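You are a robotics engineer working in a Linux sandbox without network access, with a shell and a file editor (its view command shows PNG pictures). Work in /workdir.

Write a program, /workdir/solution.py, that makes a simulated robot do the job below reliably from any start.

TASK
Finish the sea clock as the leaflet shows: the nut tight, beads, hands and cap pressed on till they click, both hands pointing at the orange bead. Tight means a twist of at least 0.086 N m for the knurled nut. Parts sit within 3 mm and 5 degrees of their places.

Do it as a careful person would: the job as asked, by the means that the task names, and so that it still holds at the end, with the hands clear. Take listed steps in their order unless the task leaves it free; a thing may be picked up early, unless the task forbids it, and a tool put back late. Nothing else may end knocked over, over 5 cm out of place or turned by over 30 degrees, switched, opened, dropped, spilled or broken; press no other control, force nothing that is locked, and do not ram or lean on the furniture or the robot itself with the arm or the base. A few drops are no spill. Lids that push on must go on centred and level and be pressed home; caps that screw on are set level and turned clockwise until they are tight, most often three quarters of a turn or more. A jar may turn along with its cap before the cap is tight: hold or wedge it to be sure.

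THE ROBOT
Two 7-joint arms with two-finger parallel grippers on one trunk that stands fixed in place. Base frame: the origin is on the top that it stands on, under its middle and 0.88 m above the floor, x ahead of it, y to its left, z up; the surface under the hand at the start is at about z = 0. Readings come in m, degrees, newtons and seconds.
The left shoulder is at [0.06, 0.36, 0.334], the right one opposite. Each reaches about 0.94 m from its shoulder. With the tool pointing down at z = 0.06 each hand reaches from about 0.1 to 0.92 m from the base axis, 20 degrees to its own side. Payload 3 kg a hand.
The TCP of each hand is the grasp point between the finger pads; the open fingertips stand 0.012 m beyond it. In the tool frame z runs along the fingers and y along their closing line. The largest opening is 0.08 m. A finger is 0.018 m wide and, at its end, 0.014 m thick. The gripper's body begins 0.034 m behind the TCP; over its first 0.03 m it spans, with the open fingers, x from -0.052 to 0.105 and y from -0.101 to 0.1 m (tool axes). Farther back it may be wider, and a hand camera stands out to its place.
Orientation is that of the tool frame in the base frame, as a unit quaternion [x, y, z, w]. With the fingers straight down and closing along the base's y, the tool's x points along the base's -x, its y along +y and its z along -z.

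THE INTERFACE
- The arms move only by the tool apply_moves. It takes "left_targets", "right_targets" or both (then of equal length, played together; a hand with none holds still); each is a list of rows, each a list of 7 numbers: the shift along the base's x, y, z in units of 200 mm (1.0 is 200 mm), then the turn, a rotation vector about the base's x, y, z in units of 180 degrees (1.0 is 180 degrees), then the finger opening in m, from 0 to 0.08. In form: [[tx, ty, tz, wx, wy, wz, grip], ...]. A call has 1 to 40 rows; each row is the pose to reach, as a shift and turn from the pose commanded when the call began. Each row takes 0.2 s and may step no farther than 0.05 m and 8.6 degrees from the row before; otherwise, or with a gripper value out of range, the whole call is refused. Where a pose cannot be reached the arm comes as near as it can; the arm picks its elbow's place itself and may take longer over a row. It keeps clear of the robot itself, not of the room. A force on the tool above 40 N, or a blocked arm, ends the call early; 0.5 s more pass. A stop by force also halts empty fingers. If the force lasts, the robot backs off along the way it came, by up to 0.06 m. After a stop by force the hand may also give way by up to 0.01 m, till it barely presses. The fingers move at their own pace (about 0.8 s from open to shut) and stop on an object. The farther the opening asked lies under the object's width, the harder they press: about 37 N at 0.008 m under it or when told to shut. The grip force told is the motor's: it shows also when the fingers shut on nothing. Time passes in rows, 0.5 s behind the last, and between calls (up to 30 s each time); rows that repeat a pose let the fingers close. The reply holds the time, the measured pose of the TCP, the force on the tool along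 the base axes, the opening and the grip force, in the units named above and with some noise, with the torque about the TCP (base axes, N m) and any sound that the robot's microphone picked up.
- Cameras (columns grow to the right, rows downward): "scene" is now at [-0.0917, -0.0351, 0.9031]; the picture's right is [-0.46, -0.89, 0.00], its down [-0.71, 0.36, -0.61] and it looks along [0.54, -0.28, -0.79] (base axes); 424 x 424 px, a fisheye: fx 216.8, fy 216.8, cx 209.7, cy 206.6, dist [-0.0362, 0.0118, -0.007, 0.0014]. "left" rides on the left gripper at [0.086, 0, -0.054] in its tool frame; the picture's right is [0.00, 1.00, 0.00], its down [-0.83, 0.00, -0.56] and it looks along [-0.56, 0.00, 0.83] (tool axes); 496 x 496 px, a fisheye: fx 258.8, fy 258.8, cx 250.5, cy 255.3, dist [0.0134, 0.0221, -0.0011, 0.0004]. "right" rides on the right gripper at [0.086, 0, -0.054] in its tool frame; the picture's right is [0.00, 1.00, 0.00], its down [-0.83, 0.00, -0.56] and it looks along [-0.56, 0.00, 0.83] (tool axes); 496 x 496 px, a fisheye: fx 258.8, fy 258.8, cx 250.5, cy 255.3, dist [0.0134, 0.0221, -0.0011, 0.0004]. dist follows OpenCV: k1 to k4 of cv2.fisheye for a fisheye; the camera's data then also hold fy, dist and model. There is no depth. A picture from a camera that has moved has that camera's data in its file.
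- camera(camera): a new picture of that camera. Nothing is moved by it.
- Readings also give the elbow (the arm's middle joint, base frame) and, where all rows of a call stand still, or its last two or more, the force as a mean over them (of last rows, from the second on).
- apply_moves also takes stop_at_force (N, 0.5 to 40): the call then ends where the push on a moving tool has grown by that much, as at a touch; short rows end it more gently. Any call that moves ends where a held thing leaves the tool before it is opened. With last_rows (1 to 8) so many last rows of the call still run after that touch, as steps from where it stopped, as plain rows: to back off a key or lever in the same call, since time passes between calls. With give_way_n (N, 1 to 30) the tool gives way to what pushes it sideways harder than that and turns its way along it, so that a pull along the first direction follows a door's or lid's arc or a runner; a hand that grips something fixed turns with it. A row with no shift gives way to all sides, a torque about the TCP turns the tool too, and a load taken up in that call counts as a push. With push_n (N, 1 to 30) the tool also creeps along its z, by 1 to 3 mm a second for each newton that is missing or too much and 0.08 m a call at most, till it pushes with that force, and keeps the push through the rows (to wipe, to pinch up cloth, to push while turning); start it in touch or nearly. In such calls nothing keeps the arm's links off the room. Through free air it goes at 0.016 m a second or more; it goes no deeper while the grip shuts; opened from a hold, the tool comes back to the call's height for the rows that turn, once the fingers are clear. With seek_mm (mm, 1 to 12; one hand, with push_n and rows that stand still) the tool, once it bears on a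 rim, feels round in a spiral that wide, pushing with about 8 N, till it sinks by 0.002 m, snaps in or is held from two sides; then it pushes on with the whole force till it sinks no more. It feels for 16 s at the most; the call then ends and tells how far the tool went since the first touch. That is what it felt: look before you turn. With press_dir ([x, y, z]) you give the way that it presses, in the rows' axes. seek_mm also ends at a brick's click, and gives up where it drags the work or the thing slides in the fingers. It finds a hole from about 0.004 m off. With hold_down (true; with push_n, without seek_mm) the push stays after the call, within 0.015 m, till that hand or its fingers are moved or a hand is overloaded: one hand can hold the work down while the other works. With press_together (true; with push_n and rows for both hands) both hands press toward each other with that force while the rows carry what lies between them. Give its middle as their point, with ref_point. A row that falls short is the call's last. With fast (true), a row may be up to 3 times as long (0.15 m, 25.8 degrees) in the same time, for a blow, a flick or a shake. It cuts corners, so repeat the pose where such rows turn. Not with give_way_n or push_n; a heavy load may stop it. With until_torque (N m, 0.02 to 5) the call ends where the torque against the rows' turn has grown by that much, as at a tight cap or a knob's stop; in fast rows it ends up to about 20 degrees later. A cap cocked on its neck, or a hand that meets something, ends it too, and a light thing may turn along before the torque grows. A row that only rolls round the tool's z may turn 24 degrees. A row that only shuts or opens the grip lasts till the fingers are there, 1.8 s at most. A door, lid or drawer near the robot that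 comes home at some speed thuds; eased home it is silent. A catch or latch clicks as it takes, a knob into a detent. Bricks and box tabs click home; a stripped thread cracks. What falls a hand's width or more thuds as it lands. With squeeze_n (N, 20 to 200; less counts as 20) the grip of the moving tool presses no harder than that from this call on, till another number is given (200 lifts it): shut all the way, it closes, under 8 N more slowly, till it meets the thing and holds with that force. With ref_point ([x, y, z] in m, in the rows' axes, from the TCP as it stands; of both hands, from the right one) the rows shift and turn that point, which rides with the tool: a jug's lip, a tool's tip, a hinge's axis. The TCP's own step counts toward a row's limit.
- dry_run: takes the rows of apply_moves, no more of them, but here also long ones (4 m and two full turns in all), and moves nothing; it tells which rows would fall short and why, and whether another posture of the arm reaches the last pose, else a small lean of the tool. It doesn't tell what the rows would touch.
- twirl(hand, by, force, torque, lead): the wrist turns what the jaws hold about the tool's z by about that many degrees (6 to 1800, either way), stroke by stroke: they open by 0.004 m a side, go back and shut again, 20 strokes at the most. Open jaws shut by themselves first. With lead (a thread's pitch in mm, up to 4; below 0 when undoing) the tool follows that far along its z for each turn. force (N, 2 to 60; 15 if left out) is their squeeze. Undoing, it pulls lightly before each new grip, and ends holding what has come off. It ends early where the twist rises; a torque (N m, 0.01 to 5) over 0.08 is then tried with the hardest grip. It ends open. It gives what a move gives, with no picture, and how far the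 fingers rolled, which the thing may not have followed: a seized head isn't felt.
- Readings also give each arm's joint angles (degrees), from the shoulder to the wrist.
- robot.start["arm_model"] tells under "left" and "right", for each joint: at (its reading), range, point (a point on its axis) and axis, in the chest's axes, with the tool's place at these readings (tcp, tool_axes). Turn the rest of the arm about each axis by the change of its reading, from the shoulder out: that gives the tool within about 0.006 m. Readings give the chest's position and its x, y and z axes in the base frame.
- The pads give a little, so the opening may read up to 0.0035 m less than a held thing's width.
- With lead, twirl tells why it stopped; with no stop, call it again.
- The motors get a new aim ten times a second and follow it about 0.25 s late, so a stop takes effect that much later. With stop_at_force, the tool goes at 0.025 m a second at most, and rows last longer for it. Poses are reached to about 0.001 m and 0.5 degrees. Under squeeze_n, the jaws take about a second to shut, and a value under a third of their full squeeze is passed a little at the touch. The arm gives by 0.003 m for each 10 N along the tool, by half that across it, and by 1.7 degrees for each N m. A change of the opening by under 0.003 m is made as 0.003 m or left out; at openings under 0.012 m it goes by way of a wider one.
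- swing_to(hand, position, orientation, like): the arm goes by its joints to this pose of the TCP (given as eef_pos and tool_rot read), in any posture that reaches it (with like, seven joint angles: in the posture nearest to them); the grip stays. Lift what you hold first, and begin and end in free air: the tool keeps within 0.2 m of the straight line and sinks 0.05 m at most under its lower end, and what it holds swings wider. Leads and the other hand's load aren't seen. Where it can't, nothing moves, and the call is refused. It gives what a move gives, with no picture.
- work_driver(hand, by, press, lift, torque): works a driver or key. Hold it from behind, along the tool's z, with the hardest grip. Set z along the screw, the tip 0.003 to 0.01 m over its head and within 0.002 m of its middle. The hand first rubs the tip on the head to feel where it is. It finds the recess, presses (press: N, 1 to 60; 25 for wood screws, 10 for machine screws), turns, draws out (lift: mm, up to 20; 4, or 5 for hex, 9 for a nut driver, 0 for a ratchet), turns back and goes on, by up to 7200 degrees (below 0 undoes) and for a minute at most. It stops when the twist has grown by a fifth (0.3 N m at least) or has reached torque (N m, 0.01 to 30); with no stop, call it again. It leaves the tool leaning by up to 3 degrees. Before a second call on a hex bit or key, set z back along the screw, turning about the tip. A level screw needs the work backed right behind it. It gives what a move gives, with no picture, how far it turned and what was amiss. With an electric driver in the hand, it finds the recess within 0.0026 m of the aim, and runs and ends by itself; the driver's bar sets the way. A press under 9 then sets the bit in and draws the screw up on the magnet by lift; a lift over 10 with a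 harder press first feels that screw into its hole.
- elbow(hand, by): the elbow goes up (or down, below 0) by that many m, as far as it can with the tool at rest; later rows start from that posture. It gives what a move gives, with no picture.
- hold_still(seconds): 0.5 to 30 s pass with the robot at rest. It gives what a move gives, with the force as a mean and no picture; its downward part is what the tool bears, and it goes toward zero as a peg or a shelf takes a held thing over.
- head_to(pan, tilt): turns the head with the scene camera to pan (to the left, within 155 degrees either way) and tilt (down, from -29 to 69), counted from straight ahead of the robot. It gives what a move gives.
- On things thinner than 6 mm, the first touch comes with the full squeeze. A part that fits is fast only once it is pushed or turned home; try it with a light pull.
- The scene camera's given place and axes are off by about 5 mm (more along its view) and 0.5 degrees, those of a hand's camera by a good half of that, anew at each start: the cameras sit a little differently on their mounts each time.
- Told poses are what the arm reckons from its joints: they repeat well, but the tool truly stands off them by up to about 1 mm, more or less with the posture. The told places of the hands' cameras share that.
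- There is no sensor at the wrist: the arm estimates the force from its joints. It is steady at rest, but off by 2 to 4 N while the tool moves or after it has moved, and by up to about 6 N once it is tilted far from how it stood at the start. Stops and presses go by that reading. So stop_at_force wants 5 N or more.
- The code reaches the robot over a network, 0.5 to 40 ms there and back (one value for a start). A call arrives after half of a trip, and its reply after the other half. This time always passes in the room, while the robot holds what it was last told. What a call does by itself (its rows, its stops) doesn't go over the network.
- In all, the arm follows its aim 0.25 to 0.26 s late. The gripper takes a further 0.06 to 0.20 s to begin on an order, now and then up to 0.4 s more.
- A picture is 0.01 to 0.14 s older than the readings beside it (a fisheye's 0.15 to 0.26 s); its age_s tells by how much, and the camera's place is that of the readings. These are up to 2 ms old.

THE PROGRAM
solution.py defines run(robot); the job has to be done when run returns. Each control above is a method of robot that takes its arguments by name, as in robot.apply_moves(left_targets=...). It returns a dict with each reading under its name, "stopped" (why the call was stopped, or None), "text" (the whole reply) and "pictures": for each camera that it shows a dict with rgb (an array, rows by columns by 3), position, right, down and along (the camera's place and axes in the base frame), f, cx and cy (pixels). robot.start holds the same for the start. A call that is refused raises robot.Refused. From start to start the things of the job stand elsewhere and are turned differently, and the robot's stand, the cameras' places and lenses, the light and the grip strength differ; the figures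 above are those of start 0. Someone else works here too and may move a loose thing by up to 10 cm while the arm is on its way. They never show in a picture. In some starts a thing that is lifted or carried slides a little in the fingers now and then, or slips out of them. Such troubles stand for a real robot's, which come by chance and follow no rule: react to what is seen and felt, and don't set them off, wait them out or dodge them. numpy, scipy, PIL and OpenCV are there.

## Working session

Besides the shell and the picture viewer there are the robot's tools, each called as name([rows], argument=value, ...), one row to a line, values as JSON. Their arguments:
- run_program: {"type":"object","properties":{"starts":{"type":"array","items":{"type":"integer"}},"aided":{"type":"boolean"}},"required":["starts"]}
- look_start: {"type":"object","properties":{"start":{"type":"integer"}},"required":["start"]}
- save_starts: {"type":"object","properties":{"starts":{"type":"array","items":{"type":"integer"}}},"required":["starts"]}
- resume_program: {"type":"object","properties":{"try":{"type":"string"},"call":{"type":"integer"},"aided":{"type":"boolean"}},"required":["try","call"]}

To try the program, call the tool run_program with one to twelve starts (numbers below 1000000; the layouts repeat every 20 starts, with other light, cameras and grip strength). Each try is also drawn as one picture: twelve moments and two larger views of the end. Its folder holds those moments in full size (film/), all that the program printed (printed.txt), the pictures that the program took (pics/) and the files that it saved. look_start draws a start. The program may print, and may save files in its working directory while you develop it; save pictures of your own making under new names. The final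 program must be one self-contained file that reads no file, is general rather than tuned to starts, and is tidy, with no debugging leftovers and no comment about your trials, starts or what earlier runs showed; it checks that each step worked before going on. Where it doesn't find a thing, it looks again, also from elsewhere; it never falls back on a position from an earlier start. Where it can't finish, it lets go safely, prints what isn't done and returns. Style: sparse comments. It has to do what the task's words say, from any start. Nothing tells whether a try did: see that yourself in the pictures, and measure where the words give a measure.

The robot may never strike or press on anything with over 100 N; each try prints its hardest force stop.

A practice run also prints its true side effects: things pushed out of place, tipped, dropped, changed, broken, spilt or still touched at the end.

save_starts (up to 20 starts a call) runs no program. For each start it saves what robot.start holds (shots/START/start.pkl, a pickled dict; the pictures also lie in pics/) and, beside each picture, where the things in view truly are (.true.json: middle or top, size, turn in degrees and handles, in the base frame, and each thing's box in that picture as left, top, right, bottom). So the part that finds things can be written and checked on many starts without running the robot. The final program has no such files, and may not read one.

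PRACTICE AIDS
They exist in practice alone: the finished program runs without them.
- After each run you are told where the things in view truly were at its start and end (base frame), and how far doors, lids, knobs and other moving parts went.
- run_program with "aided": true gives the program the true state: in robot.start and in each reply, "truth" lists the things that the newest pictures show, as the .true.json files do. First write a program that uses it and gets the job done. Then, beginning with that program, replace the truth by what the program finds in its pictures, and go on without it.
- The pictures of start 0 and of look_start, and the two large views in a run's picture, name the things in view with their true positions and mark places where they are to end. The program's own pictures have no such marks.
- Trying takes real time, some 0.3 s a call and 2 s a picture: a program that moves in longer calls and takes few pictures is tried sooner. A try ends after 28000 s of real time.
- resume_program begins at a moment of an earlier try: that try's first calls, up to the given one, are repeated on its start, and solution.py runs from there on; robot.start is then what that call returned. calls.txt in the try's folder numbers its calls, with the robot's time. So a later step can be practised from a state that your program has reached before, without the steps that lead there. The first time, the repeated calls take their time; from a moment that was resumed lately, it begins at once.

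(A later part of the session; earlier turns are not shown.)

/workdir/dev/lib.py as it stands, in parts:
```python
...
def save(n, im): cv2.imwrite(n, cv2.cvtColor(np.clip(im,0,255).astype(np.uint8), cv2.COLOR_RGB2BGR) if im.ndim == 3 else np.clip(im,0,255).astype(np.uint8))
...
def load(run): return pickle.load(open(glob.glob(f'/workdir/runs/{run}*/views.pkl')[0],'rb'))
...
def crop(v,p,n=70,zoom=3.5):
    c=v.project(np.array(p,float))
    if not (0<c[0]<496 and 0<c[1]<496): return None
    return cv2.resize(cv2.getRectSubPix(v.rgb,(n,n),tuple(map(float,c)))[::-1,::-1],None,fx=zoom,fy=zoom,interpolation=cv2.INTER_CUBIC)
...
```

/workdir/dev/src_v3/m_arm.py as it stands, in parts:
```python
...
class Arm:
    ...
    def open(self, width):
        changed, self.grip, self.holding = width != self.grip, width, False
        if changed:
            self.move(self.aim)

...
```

```bash
cd /workdir && sed -n 1296,1602p solution.py
```

```text
        """Looks at the clock from above, and from high up if it is no longer in its place."""
        for aside in (0 * UP, 0.04 * heading(0), 0.04 * heading(120), 0.04 * heading(240)):
            view = self.arm.look_at(self.scene.clock.centre, self.scene.room(), aside)
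            if view and self.track(view, 0.012, 12):
                return
            self.search_clock()
        raise Failed('the clock was lost from sight')


LOOSE = {WASHER: 0.003, NUT: 0.006}  # m over its seat at which a part that is no push fit is let go
TWIST = 0.14  # N m


class Job:
    """Puts the parts on one by one; every action is followed by a look at what it did."""

    def __init__(self, robot):
        self.watch, self.refusal = Watch(robot), robot.Refused
        self.scene = self.planner = self.held = None
        self.missed, self.unheard = [], []

    @property
    def arm(self):
        return self.watch.arm

    def go_over(self, pose):
        """Travels to above the pose and makes sure that the way down is in reach."""
        arm = self.arm
        above = pose._replace(p=at_height(pose.p, TRAVEL_Z))
        if not (arm.travel(above, self.scene.room()) and arm.can_follow(arm.rows(pose.p))):
            self.planner.shunned.append((arm, pose))
            raise Setback('the arm does not get there')

    def pick(self, plan):
        self.watch.use(plan.arm)
        arm, grasp, scene = plan.arm, plan.grasp, self.scene
        part, p = grasp.part, grasp.pose.p
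        arm.open(grasp.gape)
        self.go_over(grasp.pose)
        arm.lift(p[2] + 0.036)
        view = arm.look()
        score, centre, _ = fit_part(part.kind, [view], part.centre, [part.ground], 0.004, part.axis[None])
        trust = np.array([0.5 * ramp(unit(view.eye - centre)[2], 0.5, 0.7), 1, 0]) * (score > CLEAR)
        # Glare can hide a part from close by: one that is found again where it was missed is there.
        if part.score > CLEAR and score < 0.25 and all(flat_distance(part.centre, place) > 0.005 for place in self.missed):
            self.missed.append(part.centre)
            scene.parts = []
            raise Setback('it is no longer there')
        axes = turn(UP, grasp.pose.yaw)
        p = p + axes @ (trust * ((centre - part.centre) @ axes))
        arm.move(p + 0.028 * UP)
        flat_washer = part.kind is WASHER and abs(part.ground - PEG_Z) > 0.002
        if arm.touch(p - 0.003 * flat_washer * UP, 7, 0.003) and arm.pos[2] > p[2] + 0.003:
            self.planner.shunned.append((arm, grasp.pose))
            scene.parts = []
            raise Setback('something is under the fingers')
        if not arm.shut(20 if part.kind is WASHER else 60):
            scene.pass_over(part)
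            raise Setback('the fingers shut on nothing')
        self.held = grasp
        scene.parts.remove(part)
        if part.kind is WASHER and not flat_washer:
            scene.peg = part.centre
        arm.lift(TRAVEL_Z, step=0.01)

    def let_go(self):
        self.arm.open(self.held.opening)
        self.held = None
        self.arm.lift(TRAVEL_Z, step=0.01)

    def put_down(self, end):
        arm, grasp = self.arm, self.held
        self.go_over(end)
        arm.move(end.p + 0.016 * UP)
        arm.touch(end.p)
        centre = end.p + grasp.turned(*end[1:]) @ grasp.hold
        self.let_go()
        blade = None if grasp.part.blade is None else grasp.turned(*end[1:]) @ grasp.part.blade
        self.scene.parts.append(Part(grasp.part.kind, 2.0, centre, UP, blade))

    def fetch(self, seat):
        """Takes the seat's part, by way of the board where it has to be stood up or passed to the other arm."""
        for _ in range(10):
            part = self.watch.find(seat.kind)
            plan = self.planner.to_seat(part, seat)
            if plan:
                self.pick(plan)
                return plan.end
            plan = self.planner.to_board(part, seat) or self.planner.to_board(part, seat, tight=True)
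            if plan:
                self.pick(plan)
                self.put_down(plan.end)
            else:
                self.scene.pass_over(part)
                if part.score > CLEAR:
                    raise Setback('no arm can take it where it lies')
        raise Setback('it does not come to stand upright')

    def place(self, seat):
        end, scene = self.fetch(seat), self.scene
        self.go_over(end)
        if not self.watch.track(self.arm.look()):
            self.watch.find_clock()
            self.go_over(self.held.bringing(seat.centre(scene.clock), *end[1:]))
        if seat.kind.blade:
            self.point_blade(seat)
        home = self.arm.aim + seat.centre(scene.clock) - self.held.carried(self.arm)
        self.arm.move(at_height(home, TRAVEL_Z))
        self.arm.move(home + (seat.top - seat.rise + 0.003) * UP, step=0.012)
        self.lower(seat, home)

    def point_blade(self, seat):
        """Rolls the held hand about its hub until the blade points at twelve o'clock."""
        arm = self.arm
        for _ in range(3):
            view, hub = arm.look(), self.held.carried(arm)
            self.watch.track(view)
            noon = self.scene.clock.noon
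            score, blade = fit_blade(seat.kind, [view], hub - BLADE_DROP * UP, [0], noon + np.arange(-60, 60, 3))
            off = wrap(bearing(blade) - noon)
            if score < 0.4:
                raise Setback('its blade does not show')
            if abs(off) > 0.5:
                arm.move(hub + turn(UP, -off) @ (arm.aim - hub), roll=-off, rate=5)
            if abs(off) < 3:
                return
        raise Setback('it does not follow the fingers')

    def lower(self, seat, home):
        """Feels the held part down its pin, presses it as hard as the grip safely can if it is a push fit, and lets go."""
        arm, loose = self.arm, home[2] + LOOSE.get(seat.kind, 0.0018)
        arm.touch(at_height(home, loose))
        if seat.kind.blade and not arm.clicked:
            self.point_blade(seat)
        stuck = loose + (0.004 if seat.kind is NUT else 0.0015)
        for options in ({}, {'seek_mm': 3}, {'seek_mm': 3}):
            if arm.pos[2] > stuck:
                arm.push(**options)
        if not arm.clicked:
            if flat_distance(arm.pos, home) > 0.004:
                self.watch.track(arm.look(), 0.012, 12)
            astray = flat_distance(self.held.carried(arm), seat.foot(self.scene.clock)) > 0.006
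            if astray or arm.pos[2] > max(stuck, home[2] + max(seat.top - seat.rise - 0.003, 0.004)):
                raise Setback('it does not find its pin')
        if seat.kind not in LOOSE and arm.pos[2] < stuck:
            arm.press(13, home[2] - 0.0018)
        self.let_go()

    def stand_over(self, seat, rise, opening, tips=False):
        """Goes above a part on its seat, with the clock fitted afresh; gives the grasp that would take it."""
        pitch, yaws = self.planner.stances(seat, tips)
        arm, scene = next(iter(yaws)), self.scene

        def grasp():
            part = Part(seat.kind, 1, seat.centre(scene.clock) + rise * UP)
            return Grasp(part, yaws[arm][0], pitch, tips * tip_shift(pitch), FACE_Z)

        self.watch.use(arm)
        arm.open(opening)
        if flat_distance(arm.aim, grasp().pose.p) > 0.002 or np.abs(arm.aim_R - attitude(yaws[arm][0], pitch)).max() > 0.02:
            self.go_over(grasp().pose)
            if not self.watch.track(arm.look()):
                self.watch.find_clock()
                self.go_over(grasp().pose)
        arm.move(at_height(grasp().pose.p, TRAVEL_Z))
        return grasp()

    def take_again(self, seat, rise):
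        grasp = self.stand_over(seat, rise, 2 * seat.kind.radius + 0.01)
        self.arm.move(grasp.pose.p + 0.016 * UP)
        self.arm.touch(grasp.pose.p, 7, 0.003)
        self.held = grasp
        if not self.arm.shut(60):
            raise Setback('the fingers shut on nothing')
        return grasp.pose.p - rise * UP

    def press(self, seat, rise, force):
        """Presses on the part with the fingertips, which straddle the spindle; tells whether it feels home."""
        grasp = self.stand_over(seat, rise, 0.012 if seat.kind is NUT else 0.008 if seat.kind.blade else 0.0, tips=True)
        top = seat.centre(self.scene.clock)[2] + seat.kind.height / 2 + tip_depth(grasp.pose.pitch)
        self.arm.move(at_height(grasp.pose.p, top + max(rise, 0.002) + 0.008), step=0.012)
        self.arm.touch(at_height(grasp.pose.p, top - 0.002))
        felt = self.arm.press(force, top - 0.005)
        self.arm.lift(top + 0.003, step=0.001)
        self.arm.lift(TRAVEL_Z, step=0.008)
        return felt is not None and felt < top + 0.002

    def steady_clock(self):
        """Draws the clock by its nut until its pins are over the board, so that it does not tip when they are pressed on."""
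        arm, scene = self.arm, self.scene
        clock = Clock(at_height(arm.pos, FACE_Z), scene.clock.noon)
        shift = scene.board.way_in(np.array([seat.foot(clock) for seat in SEATS]), 0.006)
        far = np.linalg.norm(shift)
        if far > 0.003 and arm.shut(60):
            arm.touch(arm.aim + shift * min(1, 0.035 / far), 15, 0.003)
        scene.clock = Clock(at_height(arm.pos, FACE_Z), clock.noon)

    def screw(self, seat, rise):
        """Runs the nut down its thread and tightens it; tells whether it took the twist and sits on the washer."""
        self.take_again(seat, rise)
        for _ in range(8):
            if self.arm.twirl(900, torque=0.06)['stopped']:
                break
        self.steady_clock()
        tight = 'torque' in (self.arm.twirl(24, torque=TWIST)['stopped'] or '')
        self.let_go()
        return tight and self.press(seat, 0.006, 8)

    def look_at_seat(self, seat):
        """How far the part stands over its seat, or None if it is not on its pin, and how far a hand points off."""
        scene, readings = self.scene, []
        for attempt in range(3):
            centre = seat.centre(scene.clock)
            if attempt or flat_distance(self.arm.aim, centre) > 0.01:
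                view = self.watch.glance(centre, 0.085 * heading(scene.clock.noon + 90 + 120 * attempt))
            else:
                view = self.arm.look()
            if view and self.watch.track(view):
                rises = np.arange(seat.rise - 0.004, seat.top + 0.001, 0.0003)
                score, rise = fit_on_pin(seat.kind, view, seat.foot(scene.clock), rises)
                rise, off = rise - seat.rise, 0.0
                if seat.kind.blade:
                    fit, blade = fit_blade(seat.kind, [view], seat.centre(scene.clock) + (rise - BLADE_DROP) * UP)
                    score, off = min(score, fit), wrap(bearing(blade) - scene.clock.noon)
                if score > 0.4:
                    if abs(off) < 2.5:
                        return rise, off
                    readings.append((rise, off))
            elif attempt:
                self.watch.find_clock()
        return sorted(readings, key=lambda reading: reading[1])[len(readings) // 2] if readings else (None, 0.0)

    def mount(self, seat):
        """Looks at the seat and does what is still wanting there; tells whether the part is known to be fast."""
        fast, upset, presses = False, False, 0
        for attempt in range(20):
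            try:
                if upset:
                    self.recover(seat)
                    upset = False
                rise, off = self.look_at_seat(seat) if attempt else (None, 0.0)
                if rise is None:
                    fast, presses = seat.kind is WASHER, 0
                    self.place(seat)
                elif abs(off) > 3 and not fast:
                    self.take_again(seat, rise)
                    self.held.part.blade = heading(self.scene.clock.noon + off)
                    raise Setback('it sits askew')
                elif rise > {WASHER: 0.0025, NUT: 0.009}.get(seat.kind, 0.006):
                    self.lower(seat, self.take_again(seat, rise))
                elif abs(off) > 5:
                    raise Failed(f'it points {off:.0f} degrees off')
                elif fast or presses == 5:
                    return fast
                elif seat.kind is NUT:
                    fast = self.screw(seat, rise)
                else:
                    presses += 1
                    if presses % 2:
                        self.press(seat, rise, 29)
                    else:
                        self.lower(seat, self.take_again(seat, rise))
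            except (Setback, self.refusal) as setback:
                print(f'{seat}: {setback}')
                upset = True
            for arm in self.watch.arms:
                fast, arm.clicked = fast or arm.clicked and seat.kind is not NUT, False
        raise Failed('it would not go on')

    def recover(self, seat):
        """Sets down what the hand holds and lifts the hand clear."""
        arm = self.arm
        if arm.holding:
            end = self.planner.lay_down(arm, self.held, self.held.pose.pitch, self.planner.free_spots(self.held.part, seat))
            if end:
                self.put_down(end)
        elif self.held:
            self.scene.parts = []
        self.held = None
        arm.open(max(arm.grip, 0.03))
        arm.lift(max(arm.aim[2], TRAVEL_Z), step=0.012)

    def run(self):
        self.scene = self.watch.begin()
        self.planner = Planner(self.watch)
        while self.scene.to_do:
            if not self.mount(self.scene.to_do[0]):
                print(f'{self.scene.to_do[0]}: it is on its pin, but no click was heard')
                self.unheard.append(self.scene.to_do[0])
            self.scene.to_do.pop(0)

    def withdraw(self):
        if self.scene:
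            if self.scene.to_do:
                self.recover(self.scene.to_do[0])
            self.arm.travel(self.arm.rest, self.scene.room())


def run(robot):
    job = Job(robot)
    for step in (job.run, job.withdraw):
        try:
            step()
        except Exception as trouble:
            print('Stopped:', trouble)
    to_do = job.unheard + job.scene.to_do if job.scene else SEATS
    print('Not done: ' + ', '.join(map(str, to_do)) if to_do else 'The clock is finished.')
```

```bash
cd /workdir && d=runs/067_start517; ls $d/pics | grep png | tr '\n' ' '; echo; awk '{printf "%s:%s:%s ", $1,$2,$4}' $d/calls.txt | fold -w 220
```

```text
000_left.png 000_right.png 000_scene.png 004_right.png 008_right.png 010_right.png 013_right.png 015_right.png 017_right.png 020_right.png 022_right.png 025_right.png 029_right.png 031_right.png 033_right.png 035_right.png 038_right.png 040_right.png 042_right.png 045_right.png 047_right.png 049_right.png 051_right.png 054_right.png 060_right.png 068_right.png 076_right.png 080_right.png 086_right.png 094_right.png 102_right.png 122_right.png 132_right.png 138_right.png 146_right.png 153_right.png 160_right.png 170_right.png 175_right.png 178_right.png 182_right.png 186_right.png 193_right.png 201_right.png 214_right.png 217_right.png 219_right.png 221_right.png 225_right.png 234_right.png 248_right.png 250_right.png 252_right.png 254_right.png 259_right.png 266_right.png 276_right.png 279_right.png 286_right.png 288_right.png 292_right.png 301_right.png 314_right.png 316_right.png 318_right.png 320_right.png 326_right.png 333_right.png 342_right.png 345_right.png 350_right.png 359_right.png 360_right.png 364_right.png 371_right.png 374_right.png 379_right.png 387_right.png 388_right.png 392_right.png 402_right.png 407_right.png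 419_right.png 428_left.png 430_left.png 432_left.png 434_left.png 436_left.png 438_left.png 440_left.png 444_left.png 446_left.png 448_left.png 451_left.png 456_left.png 463_left.png 473_left.png 
1:1.0:swing_to 2:2.6:swing_to 3:3.9:swing_to 4:4.2:camera 5:5.0:apply_moves 6:6.9:swing_to 7:7.2:camera 8:9.1:swing_to 9:9.4:camera 10:11.2:swing_to 11:11.5:camera 12:12.8:swing_to 13:13.1:camera 14:14.6:swing_to 15:14.9
:camera 16:17.3:swing_to 17:17.6:camera 18:20.2:swing_to 19:20.5:camera 20:22.4:swing_to 21:22.7:camera 22:25.9:swing_to 23:29.1:swing_to 24:29.4:camera 25:30.8:swing_to 26:31.1:camera 27:32.3:swing_to 28:32.6:camera 29:
34.0:swing_to 30:34.3:camera 31:35.5:swing_to 32:35.9:camera 33:37.1:swing_to 34:37.4:camera 35:38.7:swing_to 36:39.0:camera 37:40.3:swing_to 38:40.6:camera 39:41.9:swing_to 40:42.1:camera 41:43.4:swing_to 42:43.7:camera
 43:45.0:swing_to 44:45.2:camera 45:59.0:swing_to 46:59.4:camera 47:61.8:apply_moves 48:64.6:swing_to 49:64.6:dry_run 50:65.7:apply_moves 51:66.0:camera 52:66.7:apply_moves 53:69.2:apply_moves 54:71.0:apply_moves 55:73.3
:apply_moves 56:74.9:swing_to 57:74.9:dry_run 58:75.2:camera 59:76.0:apply_moves 60:77.1:apply_moves 61:81.6:apply_moves 62:82.5:apply_moves 63:84.4:apply_moves 64:84.7:camera 65:86.1:apply_moves 66:87.7:swing_to 67:88.0
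:camera 68:91.9:apply_moves 69:93.8:swing_to 70:93.8:dry_run 71:94.9:apply_moves 72:95.2:camera 73:95.9:apply_moves 74:98.4:apply_moves 75:99.3:apply_moves 76:101.8:apply_moves 77:103.6:swing_to 78:103.6:dry_run 79:103.9
:camera 80:104.7:apply_moves 81:105.6:apply_moves 82:109.7:apply_moves 83:110.6:apply_moves 84:112.3:apply_moves 85:112.6:camera 86:114.2:apply_moves 87:115.0:apply_moves 88:116.1:apply_moves 89:117.8:apply_moves 90:118.
9:apply_moves 91:187.9:twirl 92:257.5:twirl 93:296.6:twirl 94:309.6:twirl 95:310.5:apply_moves 96:312.4:apply_moves 97:313.7:apply_moves 98:315.5:swing_to 99:315.5:dry_run 100:315.8:camera 101:316.6:apply_moves 102:317.9
:apply_moves 103:320.4:apply_moves 104:321.1:apply_moves 105:321.8:apply_moves 106:322.5:apply_moves 107:323.2:apply_moves 108:324.3:apply_moves 109:326.2:apply_moves 110:326.5:camera 111:327.9:apply_moves 112:330.8:swin
g_to 113:333.6:swing_to 114:336.4:swing_to 115:336.7:camera 116:338.4:apply_moves 117:341.7:swing_to 118:344.9:swing_to 119:348.1:swing_to 120:348.1:dry_run 121:349.2:apply_moves 122:349.5:camera 123:350.2:apply_moves 12
4:352.8:apply_moves 125:353.9:apply_moves 126:356.4:apply_moves 127:358.6:swing_to 128:358.6:dry_run 129:358.9:camera 130:359.7:apply_moves 131:361.2:apply_moves 132:362.7:apply_moves 133:363.8:apply_moves 134:373.4:appl
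y_moves 135:373.7:camera 136:374.5:apply_moves 137:375.2:apply_moves 138:375.9:apply_moves 139:376.6:apply_moves 140:377.3:apply_moves 141:378.0:apply_moves 142:378.7:apply_moves 143:379.6:apply_moves 144:381.5:apply_mov
es 145:381.8:camera 146:383.2:apply_moves 147:386.1:swing_to 148:388.8:swing_to 149:391.6:swing_to 150:391.9:camera 151:393.1:swing_to 152:393.4:camera 153:396.5:swing_to 154:399.4:swing_to 155:402.4:swing_to 156:402.7:c
amera 157:406.4:swing_to 158:410.0:swing_to 159:410.9:swing_to 160:411.2:camera 161:413.7:apply_moves 162:417.3:swing_to 163:420.8:swing_to 164:420.8:dry_run 165:421.9:apply_moves 166:422.2:camera 167:422.9:apply_moves 1
68:425.4:apply_moves 169:426.6:apply_moves 170:429.1:apply_moves 171:432.9:swing_to 172:436.6:swing_to 173:436.6:dry_run 174:436.9:camera 175:437.6:apply_moves 176:439.2:apply_moves 177:440.7:apply_moves 178:441.4:apply_
moves 179:442.1:apply_moves 180:442.8:apply_moves 181:443.5:apply_moves 182:444.2:apply_moves 183:444.9:apply_moves 184:445.8:apply_moves 185:447.7:apply_moves 186:448.0:camera 187:449.4:apply_moves 188:451.1:swing_to 18
9:451.4:camera 190:453.0:swing_to 191:453.3:camera 192:455.7:swing_to 193:456.0:camera 194:457.1:swing_to 195:459.0:swing_to 196:459.8:swing_to 197:460.1:camera 198:467.4:apply_moves 199:468.5:swing_to 200:468.5:dry_run 
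201:475.4:apply_moves 202:475.4:dry_run 203:476.5:apply_moves 204:476.9:camera 205:477.6:apply_moves 206:480.1:apply_moves 207:481.0:apply_moves 208:483.5:apply_moves 209:486.4:swing_to 210:486.4:dry_run 211:487.7:apply_
moves 212:489.8:apply_moves 213:490.7:apply_moves 214:493.0:apply_moves 215:494.4:apply_moves 216:495.9:swing_to 217:496.2:camera 218:498.6:swing_to 219:498.9:camera 220:500.2:swing_to 221:500.5:camera 222:502.8:swing_to
 223:503.1:camera 224:505.2:apply_moves 225:506.9:swing_to 226:506.9:dry_run 227:508.0:apply_moves 228:508.3:camera 229:509.0:apply_moves 230:511.5:apply_moves 231:512.4:apply_moves 232:515.0:apply_moves 233:516.8:swing_
to 234:516.8:dry_run 235:517.1:camera 236:517.8:apply_moves 237:519.3:apply_moves 238:521.0:apply_moves 239:522.1:apply_moves 240:524.3:apply_moves 241:525.0:apply_moves 242:526.0:apply_moves 243:527.9:apply_moves 244:52
8.2:camera 245:529.6:apply_moves 246:533.0:swing_to 247:533.4:camera 248:537.9:swing_to 249:541.6:swing_to 250:541.6:dry_run 251:548.5:apply_moves 252:548.8:camera 253:550.6:swing_to 254:551.0:camera 255:553.8:swing_to 2
56:556.6:swing_to 257:559.4:swing_to 258:559.7:camera 259:567.9:apply_moves 260:570.9:swing_to 261:573.7:swing_to 262:576.5:swing_to 263:578.3:swing_to 264:578.3:dry_run 265:579.5:apply_moves 266:579.8:camera 267:580.5:a
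pply_moves 268:583.0:apply_moves 269:584.1:apply_moves 270:586.6:apply_moves 271:590.4:swing_to 272:590.4:dry_run 273:591.7:apply_moves 274:594.0:apply_moves 275:595.1:apply_moves 276:597.4:apply_moves 277:598.6:apply_mo
ves 278:599.6:swing_to 279:599.9:camera 280:602.2:swing_to 281:602.5:camera 282:604.5:swing_to 283:604.8:camera 284:607.8:swing_to 285:608.1:camera 286:610.5:apply_moves 287:612.2:swing_to 288:612.2:dry_run 289:613.3:app
ly_moves 290:613.6:camera 291:614.4:apply_moves 292:616.9:apply_moves 293:618.0:apply_moves 294:620.5:apply_moves 295:622.1:swing_to 296:622.1:dry_run 297:622.5:camera 298:623.2:apply_moves 299:624.7:apply_moves 300:626.
4:apply_moves 301:627.5:apply_moves 302:629.8:apply_moves 303:630.5:apply_moves 304:631.5:apply_moves 305:633.4:apply_moves 306:633.7:camera 307:635.1:apply_moves 308:636.9:swing_to 309:637.2:camera 310:639.4:apply_moves
 311:640.6:swing_to 312:640.6:dry_run 313:641.7:apply_moves 314:642.0:camera 315:642.7:apply_moves 316:645.2:apply_moves 317:646.1:apply_moves 318:648.7:apply_moves 319:651.0:swing_to 320:653.3:swing_to 321:653.3:dry_run
 322:653.6:camera 323:654.0:camera 324:654.8:apply_moves 325:655.7:apply_moves 326:657.1:apply_moves 327:657.4:camera 328:658.6:apply_moves 329:660.0:apply_moves 330:663.2:apply_moves 331:663.9:apply_moves 332:665.2:appl
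y_moves 333:666.9:apply_moves 334:667.2:camera 335:668.7:apply_moves 336:670.6:swing_to 337:670.9:camera 338:672.4:apply_moves 339:673.6:swing_to 340:673.6:dry_run 341:674.8:apply_moves 342:675.1:camera 343:675.8:apply_m
oves 344:678.3:apply_moves 345:679.4:apply_moves 346:681.9:apply_moves 347:683.5:swing_to 348:683.5:dry_run 349:683.8:camera 350:684.2:camera 351:685.0:apply_moves 352:685.9:apply_moves 353:688.2:apply_moves 354:688.5:ca
mera 355:689.3:apply_moves 356:690.0:apply_moves 357:690.7:apply_moves 358:691.4:apply_moves 359:692.1:apply_moves 360:692.8:apply_moves 361:693.5:apply_moves 362:694.6:apply_moves 363:695.9:apply_moves 364:696.2:camera 
365:697.6:apply_moves 366:700.2:swing_to 367:702.7:swing_to 368:702.7:dry_run 369:703.0:camera 370:703.8:apply_moves 371:704.9:apply_moves 372:706.6:apply_moves 373:707.3:apply_moves 374:708.0:apply_moves 375:708.7:apply
_moves 376:709.4:apply_moves 377:710.1:apply_moves 378:710.8:apply_moves 379:711.7:apply_moves 380:713.2:apply_moves 381:713.5:camera 382:715.3:swing_to 383:716.9:swing_to 384:718.3:swing_to 385:719.0:apply_moves 386:720
.7:swing_to 387:722.2:swing_to 388:723.8:swing_to 389:724.1:camera 390:726.1:swing_to 391:726.4:camera 392:728.1:swing_to 393:728.4:camera 394:729.6:swing_to 395:729.9:camera 396:731.4:swing_to 397:731.7:camera 398:734.2
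:swing_to 399:734.5:camera 400:737.1:swing_to 401:737.4:camera 402:741.2:swing_to 403:744.1:swing_to 404:747.2:swing_to 405:747.5:camera 406:749.2:swing_to 407:749.5:camera 408:751.7:swing_to 409:752.0:camera 410:753.9:s
wing_to 411:754.2:camera 412:757.8:apply_moves 413:758.6:swing_to 414:758.6:dry_run 415:759.8:apply_moves 416:760.1:camera 417:760.8:apply_moves 418:763.3:apply_moves 419:764.2:apply_moves 420:766.7:apply_moves 421:768.2
:swing_to 422:768.2:dry_run 423:768.5:camera 424:769.3:apply_moves 425:770.2:apply_moves 426:771.8:apply_moves 427:772.9:apply_moves 428:773.6:apply_moves 429:774.3:apply_moves 430:775.0:apply_moves 431:775.9:apply_moves
 432:777.2:apply_moves 433:777.5:camera 434:779.4:swing_to 435:780.9:swing_to 436:782.4:swing_to 
```

```bash
cd /workdir && sed -n 750,950p solution.py; grep -n -E "^FACE_Z|^TRAVEL_Z|^SEATS|Seat\(|^PEG_Z|^BOARD" solution.py
```

```text
                if sum(other.kind.colour == part.kind.colour for other in self.parts) >= wanted:
                    part.score = min(part.score, CLEAR - 0.001)
                self.parts.append(part)


TRAVEL_Z = 0.115
GIVE = 0.0003  # m for each newton along the tool; half of that across it
EYE = np.array([0.086, 0.0, -0.054])


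class Arm:
    """One arm with its gripper and camera."""

    def __init__(self, robot, hand):
        self.robot, self.hand, self.chain = robot, hand, Chain(robot.start, hand)
        self.mount, self.wood, self.calibrated = np.zeros(7), WOOD, False
        self.holding = self.clicked = False
        self.read(robot.start)
        self.aim, self.aim_R, self.grip, self.unloaded = self.pos, self.R, min(self.width, 0.08), self.force
        self.trail, self.rest = [], Pose(at_height(self.chain.shoulder + [0.24, 0, 0], 0.62))

    @property
    def pose(self):
        return Pose(self.aim, bearing(self.aim_R[:, 1]) - 90, np.degrees(np.arcsin(self.aim_R[2, 0])))

    def read(self, reply):
        self.pos, self.q, self.force = (np.array(reply[f'{self.hand}_{key}']) for key in ('eef_pos', 'joint angles', 'force'))
        self.R = Rotation.from_quat(reply[f'{self.hand}_tool_rot']).as_matrix()
        self.width = reply[f'{self.hand}_grip_width']
        self.listen(reply)

    def listen(self, reply):
        self.clicked |= any(line.startswith('heard') and 'snap' in line for line in reply.get('text', '').splitlines())

    def arrive(self, reply, p, R):
        self.read(reply)
        self.aim, self.aim_R = (self.pos, self.R) if reply['stopped'] else (p, R)
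        if any(word in (reply['stopped'] or '') for word in ('limit', 'blocked')):
            print(f'The {self.hand} arm was stopped near {self.pos.round(3)}: {reply["stopped"]}')
        if self.holding and (self.width < 0.008 or 'left the tool' in (reply['stopped'] or '')):
            self.holding = False
            raise Setback('it slipped out of the fingers')
        return reply['stopped']

    def swing(self, p, R, q):
        """Goes by the joints to a pose near the angles q; where that is declined, by rows along the same path."""
        try:
            reply = self.robot.swing_to(hand=self.hand, position=p.tolist(), like=q.tolist(),
                                        orientation=Rotation.from_matrix(R).as_quat().tolist())
        except self.robot.Refused:
            path = [self.chain.forward(x)[:2] for x in np.linspace(self.q, q, 33)[1:-1]] + [(p, R)]
            rows = [[*(a - self.aim) / 0.2, *rotvec(A @ self.aim_R.T) / 180, self.grip] for a, A in path]
            if not self.can_follow(rows):
                return False
            reply = self.robot.apply_moves(**{f'{self.hand}_targets': rows})
        return not self.arrive(reply, p, R)

    def rows(self, p, roll=0.0, step=0.02, rate=20.0):
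        n = int(max(1, np.ceil(np.linalg.norm(p - self.aim) / step), np.ceil(abs(roll) / rate)))
        whole = np.r_[(p - self.aim) / 0.2, 0, 0, roll / 180]
        return [(whole * k / n).tolist() + [self.grip] for k in range(1, n + 1)]

    def move(self, p, roll=0.0, step=0.02, rate=20.0, hold=0, **options):
        """Goes straight to p, rolling about the upright; tells why it stopped, if it did."""
        rows = self.rows(p, roll, step, rate)
        reply = self.robot.apply_moves(**{f'{self.hand}_targets': rows + rows[-1:] * hold}, **options)
        return self.arrive(reply, p, turn(UP, roll) @ self.aim_R)

    def touch(self, p, force=6, step=0.002):
        """Goes slowly from free air to p; tells whether it met something on the way."""
        self.unloaded = self.force
        return self.move(p, step=step, stop_at_force=force)

    def push(self, **options):
        self.move(self.aim, hold=2, push_n=8, press_dir=[0, 0, -1], **options)
        self.aim = self.pos - 8 * GIVE * UP

    def press(self, force, lowest):
        """Presses down until it clicks or bears the force, yielding sideways; gives the height there, or None at lowest."""
        for _ in range(26):
            firm = self.clicked or self.force[2] > force
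            if firm or self.pos[2] < lowest:
                break
            sideways = at_height(self.force - self.unloaded, 0)
            self.move(self.aim - 0.001 * UP + GIVE / 2 * sideways * ramp(np.linalg.norm(sideways), 1, 2))
        reached = self.pos[2]
        self.move(self.pos + (0.0005 + max(self.force[2], 0) / 15000) * UP)
        return reached if firm else None

    def twirl(self, by, torque):
        self.holding = False
        reply = self.robot.twirl(hand=self.hand, by=by, torque=torque, force=15, lead=1.0)
        self.read(reply)
        self.aim, self.aim_R, self.grip = self.pos, self.R, self.width
        return reply

    def lift(self, z, **options):
        return self.move(at_height(self.aim, z), **options)

    def can_follow(self, rows):
        return 'every row is in reach' in self.robot.dry_run(**{f'{self.hand}_targets': rows})['text']

    def open(self, width):
        changed, self.grip, self.holding = width != self.grip, width, False
        if changed:
            self.move(self.aim)

    def shut(self, squeeze):
        self.grip = 0.0
        self.move(self.aim, squeeze_n=squeeze)
        self.holding = self.width > 0.008
        return self.holding

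    def look(self):
        time.sleep(0.3)
        reply = self.robot.camera(camera=self.hand)
        self.listen(reply)
        hidden = self.pos + fingers(self.width) @ self.R.T
        return View(reply['pictures'][self.hand], self.mount, [hidden] if self.holding else np.split(hidden, 2), self.wood)

    def link_gap(self, q, room):
        _, _, points, axes = self.chain.forward(q)
        elbow, wrist = (points[k] + np.outer([-0.06, 0, 0.06], axes[k]) for k in (3, 5))
        return room.distances(np.vstack([elbow, wrist, (elbow + wrist)[1] / 2])).min() - 0.055

    def gap(self, q, room):
        return min(*room.gaps(*self.chain.forward(q)[:2], self.width), self.link_gap(q, room))

    def route(self, pose, room):
        """Joint angles that lead to the pose clear of the room, by two stops at most, or None."""
        stops = [self.q, self.chain.inverse(*pose)]
        if stops[1] is None:
            return None

        @cache
        def clear(i, j):
            a, b = stops[i], stops[j]
            least = min(0.012, self.gap(a, room) - 0.002, self.gap(b, room) - 0.002)
            floors = np.linspace(least, max(least, 0), 2 + int(np.abs(b - a).max() / 6))
            return all(self.gap(q, room) > floor for q, floor in zip(np.linspace(a, b, len(floors)), floors))

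        def length(path):
            return sum(np.linalg.norm((stops[i] - stops[j]) * [2, 2, 2, 2, 1, 1, 0.5]) + 20 for i, j in pairwise((0, *path, 1)))

        if clear(0, 1):
            return stops[1:]
        places = [room.board.at(0.02, y, 0.16) for y in (-0.2, 0, 0.2)] + [np.array([0.3, y, 0.33]) for y in (-0.15, 0, 0.15)]
        ways = [Pose(p, yaw) for p in places for yaw in (self.pose.yaw, pose.yaw, 0)]
        ways += [way._replace(p=way.p + 0.05 * UP) for way in (pose, self.pose)]
        postures = self.trail + [self.chain.inverse(*way) for way in ways]
        stops += [q for q in postures if q is not None and self.gap(q, room) > 0.012]
        for path in sorted((path for n in (1, 2) for path in permutations(range(2, len(stops)), n)), key=length):
            if clear(path[-1], 1) and clear(0, path[0]) and clear(path[0], path[-1]):
                return [stops[k] for k in (*path, 1)]
        return None

    def travel(self, pose, room):
        """Rises clear of the work and swings to the pose; tells whether it got there."""
        if self.aim[2] < TRAVEL_Z - 0.001:
            self.lift(TRAVEL_Z, step=0.012)
        stops = self.route(pose, room)
        for goal in stops or []:
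            self.trail = self.trail[-2:] + [self.q]
            legs = max(np.linalg.norm(self.chain.forward(goal)[0] - self.pos) / 0.3, np.abs(goal - self.q).max() / 130)
            for q in np.linspace(self.q, goal, 2 + int(legs))[1:]:
                last = np.allclose(q, stops[-1])
                if not self.swing(*((pose.p, attitude(*pose[1:])) if last else self.chain.forward(q)[:2]), q):
                    return False
        return bool(stops)

    def can_be(self, pose, room, opening, finger_gap, body_gap):
        """Whether the hand fits at the pose and can come down to it from the height of travel."""
        if any(np.array(room.gaps(pose.p, attitude(*pose[1:]), opening)) < [finger_gap, body_gap]):
            return False
        postures = (self.chain.inverse(at_height(pose.p, z), *pose[1:]) for z in {pose.p[2], max(pose.p[2], TRAVEL_Z)})
        return all(q is not None and self.link_gap(q, room) > body_gap - 0.004 for q in postures)

    def look_from(self, poses, room):
        """A picture from the first of the poses that can be reached, or None."""
        for pose in poses:
            if self.can_be(pose, room, self.width, 0.014, 0.014) and self.travel(pose, room):
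                return self.look()
        return None

    def lookouts(self, p, board, aside):
        """Poses that show p, those with the camera straight above p + aside first."""
        now, choices = self.pose.yaw, []
        inward = at_height(board.at(0, np.clip(board.local(p)[1], -0.18, 0.18)) - p - aside, 0)
        inward /= np.linalg.norm(inward) + 0.01
        for pull, yaw, pitch in product((0.0, 0.02, 0.04, 0.07, 0.1), range(0, 360, 15), (0, 20)):
            R = attitude(yaw, pitch)
            tcp = at_height(p + aside + pull * inward - R @ EYE, TRAVEL_Z)
            x, y, z = (p - tcp) @ R - EYE
            if -0.85 < x / z < 0.15 and abs(y / z) < 0.8:
                choices.append((pull + abs(wrap(yaw - now)) / 2e4 + pitch / 4e3, Pose(tcp, yaw, pitch)))
        return [pose for _, pose in sorted(choices, key=lambda choice: choice[0])]

    def look_at(self, p, room, aside=(0.0, 0.0, 0.0)):
        return self.look_from(self.lookouts(p, room.board, aside), room)


198:FACE_Z, FACE_RADIUS, DOT_RADIUS, PIN_RADIUS = 0.0353, 0.081, 0.0645, 0.066
315:BOARD_Z, BOARD_HALF = 0.009, np.array([0.1, 0.29])
591:class Seat(namedtuple('Seat', 'kind hour rise')):
608:SEATS = (Seat(WASHER, None, 0.0), Seat(NUT, None, 0.003), Seat(ORANGE, 12, 0.0), Seat(WHITE, 3, 0.0),
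609:         Seat(WHITE, 6, 0.0), Seat(WHITE, 9, 0.0), Seat(SHORT, None, 0.012), Seat(LONG, None, 0.0222),
610:         Seat(CAP, None, 0.032))
611:PEG_Z, PIN_TOP, SPINDLE_TOP = 0.017, 0.007, 0.038
755:TRAVEL_Z = 0.115
```

```bash
cd /workdir && python - <<'E'
import json,glob
for f in sorted(glob.glob('runs/067_start517/pics/*_right.json')):
    j=json.load(open(f))
    p=j.get('position')
    print(f[-14:],[round(x,3) for x in p], end=' | ')
E
```

```text
000_right.json [0.398, -0.033, 0.361] | 004_right.json [0.244, 0.0, 0.385] | 008_right.json [0.196, 0.049, 0.169] | 010_right.json [0.263, 0.031, 0.22] | 013_right.json [0.184, 0.013, 0.169] | 015_right.json [0.304, -0.051, 0.169] | 017_right.json [0.297, 0.028, 0.219] | 020_right.json [0.364, 0.025, 0.169] | 022_right.json [0.324, 0.127, 0.169] | 025_right.json [0.282, 0.054, 0.17] | 029_right.json [0.244, -0.206, 0.19] | 031_right.json [0.217, -0.154, 0.215] | 033_right.json [0.242, -0.102, 0.189] | 035_right.json [0.215, -0.05, 0.215] | 038_right.json [0.241, 0.002, 0.19] | 040_right.json [0.214, 0.054, 0.216] | 042_right.json [0.24, 0.106, 0.189] | 045_right.json [0.212, 0.158, 0.215] | 047_right.json [0.239, 0.21, 0.189] | 049_right.json [0.212, 0.261, 0.216] | 051_right.json [0.237, 0.314, 0.188] | 054_right.json [0.343, 0.19, 0.169] | 060_right.json [0.26, 0.168, 0.118] | 068_right.json [0.196, 0.053, 0.169] | 076_right.json [0.195, 0.054, 0.169] | 080_right.json [0.266, 0.172, 0.168] | 086_right.json [0.201, 0.228, 0.115] | 094_right.json [0.195, 0.054, 0.169] | 102_right.json [0.196, 0.054, 0.169] | 122_right.json [0.195, 0.052, 0.169] | 132_right.json [0.195, 0.054, 0.168] | 138_right.json [0.343, 0.31, 0.169] | 146_right.json [0.287, 0.375, 0.114] | 153_right.json [0.261, 0.054, 0.169] | 160_right.json [0.258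, 0.051, 0.106] | 170_right.json [0.259, 0.051, 0.171] | 175_right.json [0.332, 0.247, 0.169] | 178_right.json [0.271, 0.291, 0.169] | 182_right.json [0.312, 0.175, 0.169] | 186_right.json [0.407, 0.253, 0.169] | 193_right.json [0.246, 0.262, 0.115] | 201_right.json [0.321, 0.061, 0.169] | 214_right.json [0.32, 0.06, 0.17] | 217_right.json [0.217, 0.278, 0.169] | 219_right.json [0.16, 0.278, 0.195] | 221_right.json [0.237, 0.205, 0.169] | 225_right.json [0.279, 0.321, 0.169] | 234_right.json [0.313, 0.294, 0.091] | 248_right.json [0.276, 0.203, 0.169] | 250_right.json [0.204, 0.229, 0.169] | 252_right.json [0.277, 0.129, 0.169] | 254_right.json [0.346, 0.231, 0.169] | 259_right.json [0.298, 0.121, 0.114] | 266_right.json [0.288, 0.012, 0.17] | 276_right.json [0.288, 0.011, 0.172] | 279_right.json [0.248, 0.334, 0.169] | 286_right.json [0.188, 0.337, 0.195] | 288_right.json [0.256, 0.259, 0.169] | 292_right.json [0.316, 0.365, 0.169] | 301_right.json [0.209, 0.39, 0.135] | 314_right.json [0.276, 0.203, 0.169] | 316_right.json [0.204, 0.23, 0.169] | 318_right.json [0.276, 0.131, 0.169] | 320_right.json [0.346, 0.231, 0.169] | 326_right.json [0.298, 0.121, 0.115] | 333_right.json [0.239, 0.043, 0.169] | 342_right.json [0.238, 0.042, 0.171] | 345_right.json [0.304, -0.058, 0.169] | 350_right.json [0.254, -0.127, 0.115] | 359_right.json [0.36, 0.083, 0.169] | 360_right.json [0.36, 0.083, 0.169] | 364_right.json [0.36, 0.082, 0.141] | 371_right.json [0.359, 0.081, 0.171] | 374_right.json [0.292, -0.131, 0.169] | 379_right.json [0.372, -0.164, 0.115] | 387_right.json [0.357, 0.015, 0.169] | 388_right.json [0.357, 0.015, 0.169] | 392_right.json [0.357, 0.015, 0.129] | 402_right.json [0.356, 0.016, 0.169] | 407_right.json [0.192, 0.051, 0.169] | 419_right.json [0.193, 0.051, 0.169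] | 
```

```bash
cd /workdir && python - <<'E'
from PIL import Image, ImageDraw
ims=[]
for n in (360,364,371,392,402,419):
    im=Image.open(f'runs/067_start517/pics/{n}_right.png').convert('RGB').crop((130,60,370,330)).resize((480,540),Image.LANCZOS)
    ImageDraw.Draw(im).text((5,5),str(n),fill='yellow'); ims.append(im)
W=Image.new('RGB',(1440,1080))
for i,im in enumerate(ims): W.paste(im,(i%3*480,i//3*540))
W.save('/tmp/b.png')
E
```

```text
(no output)
```

View /tmp/b.png

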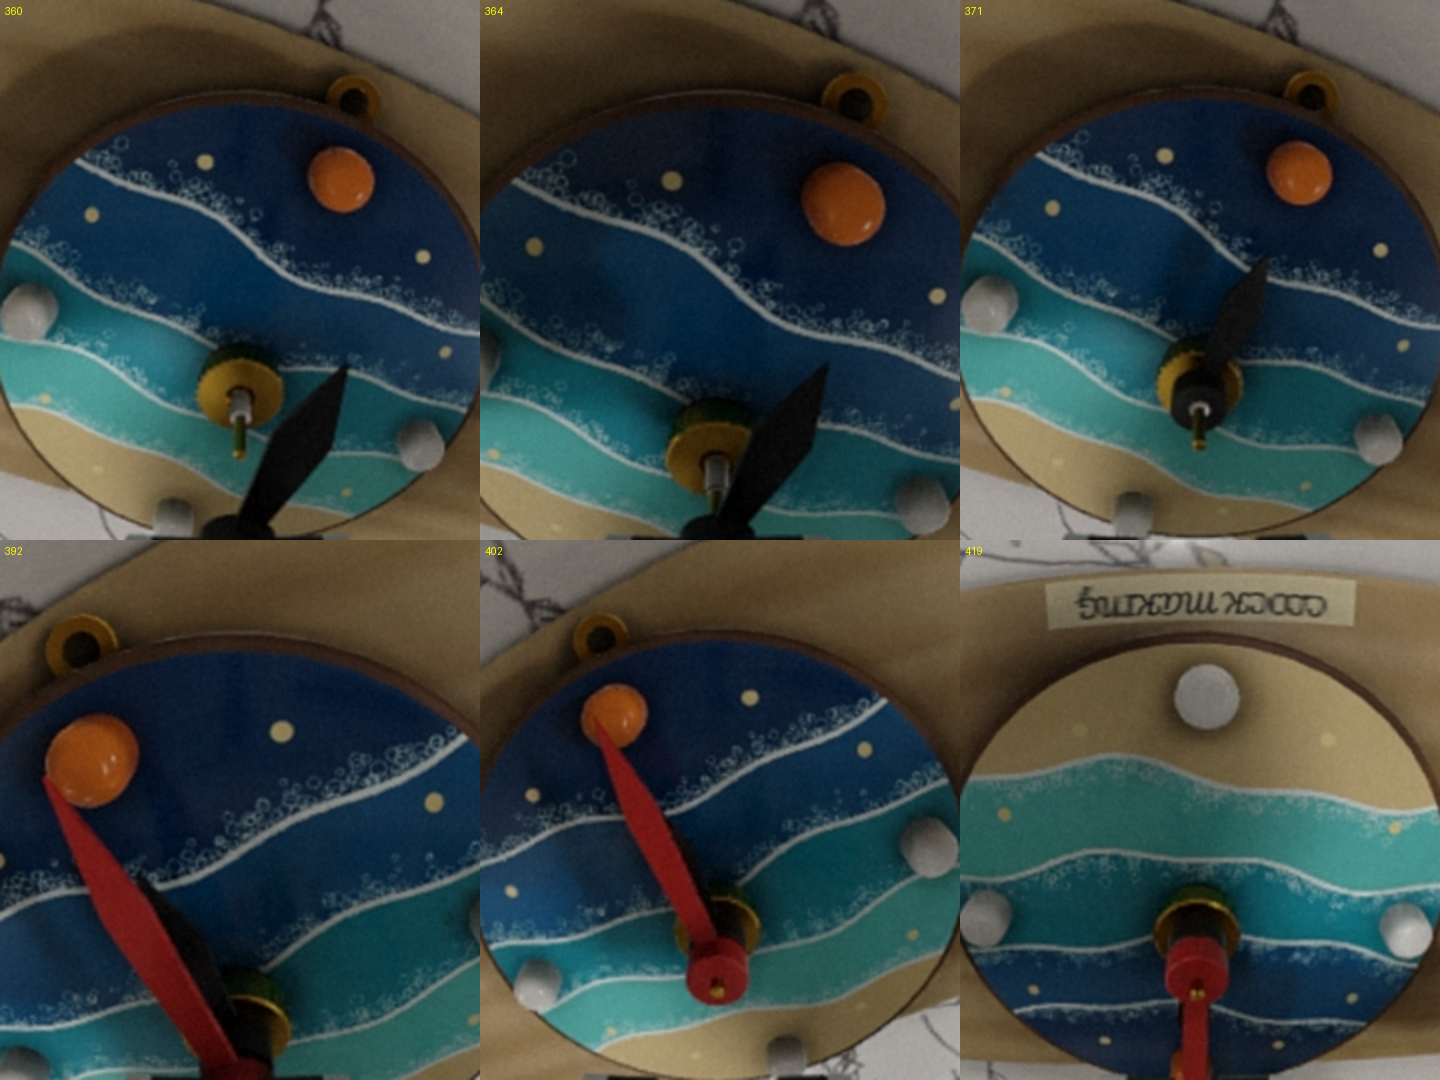

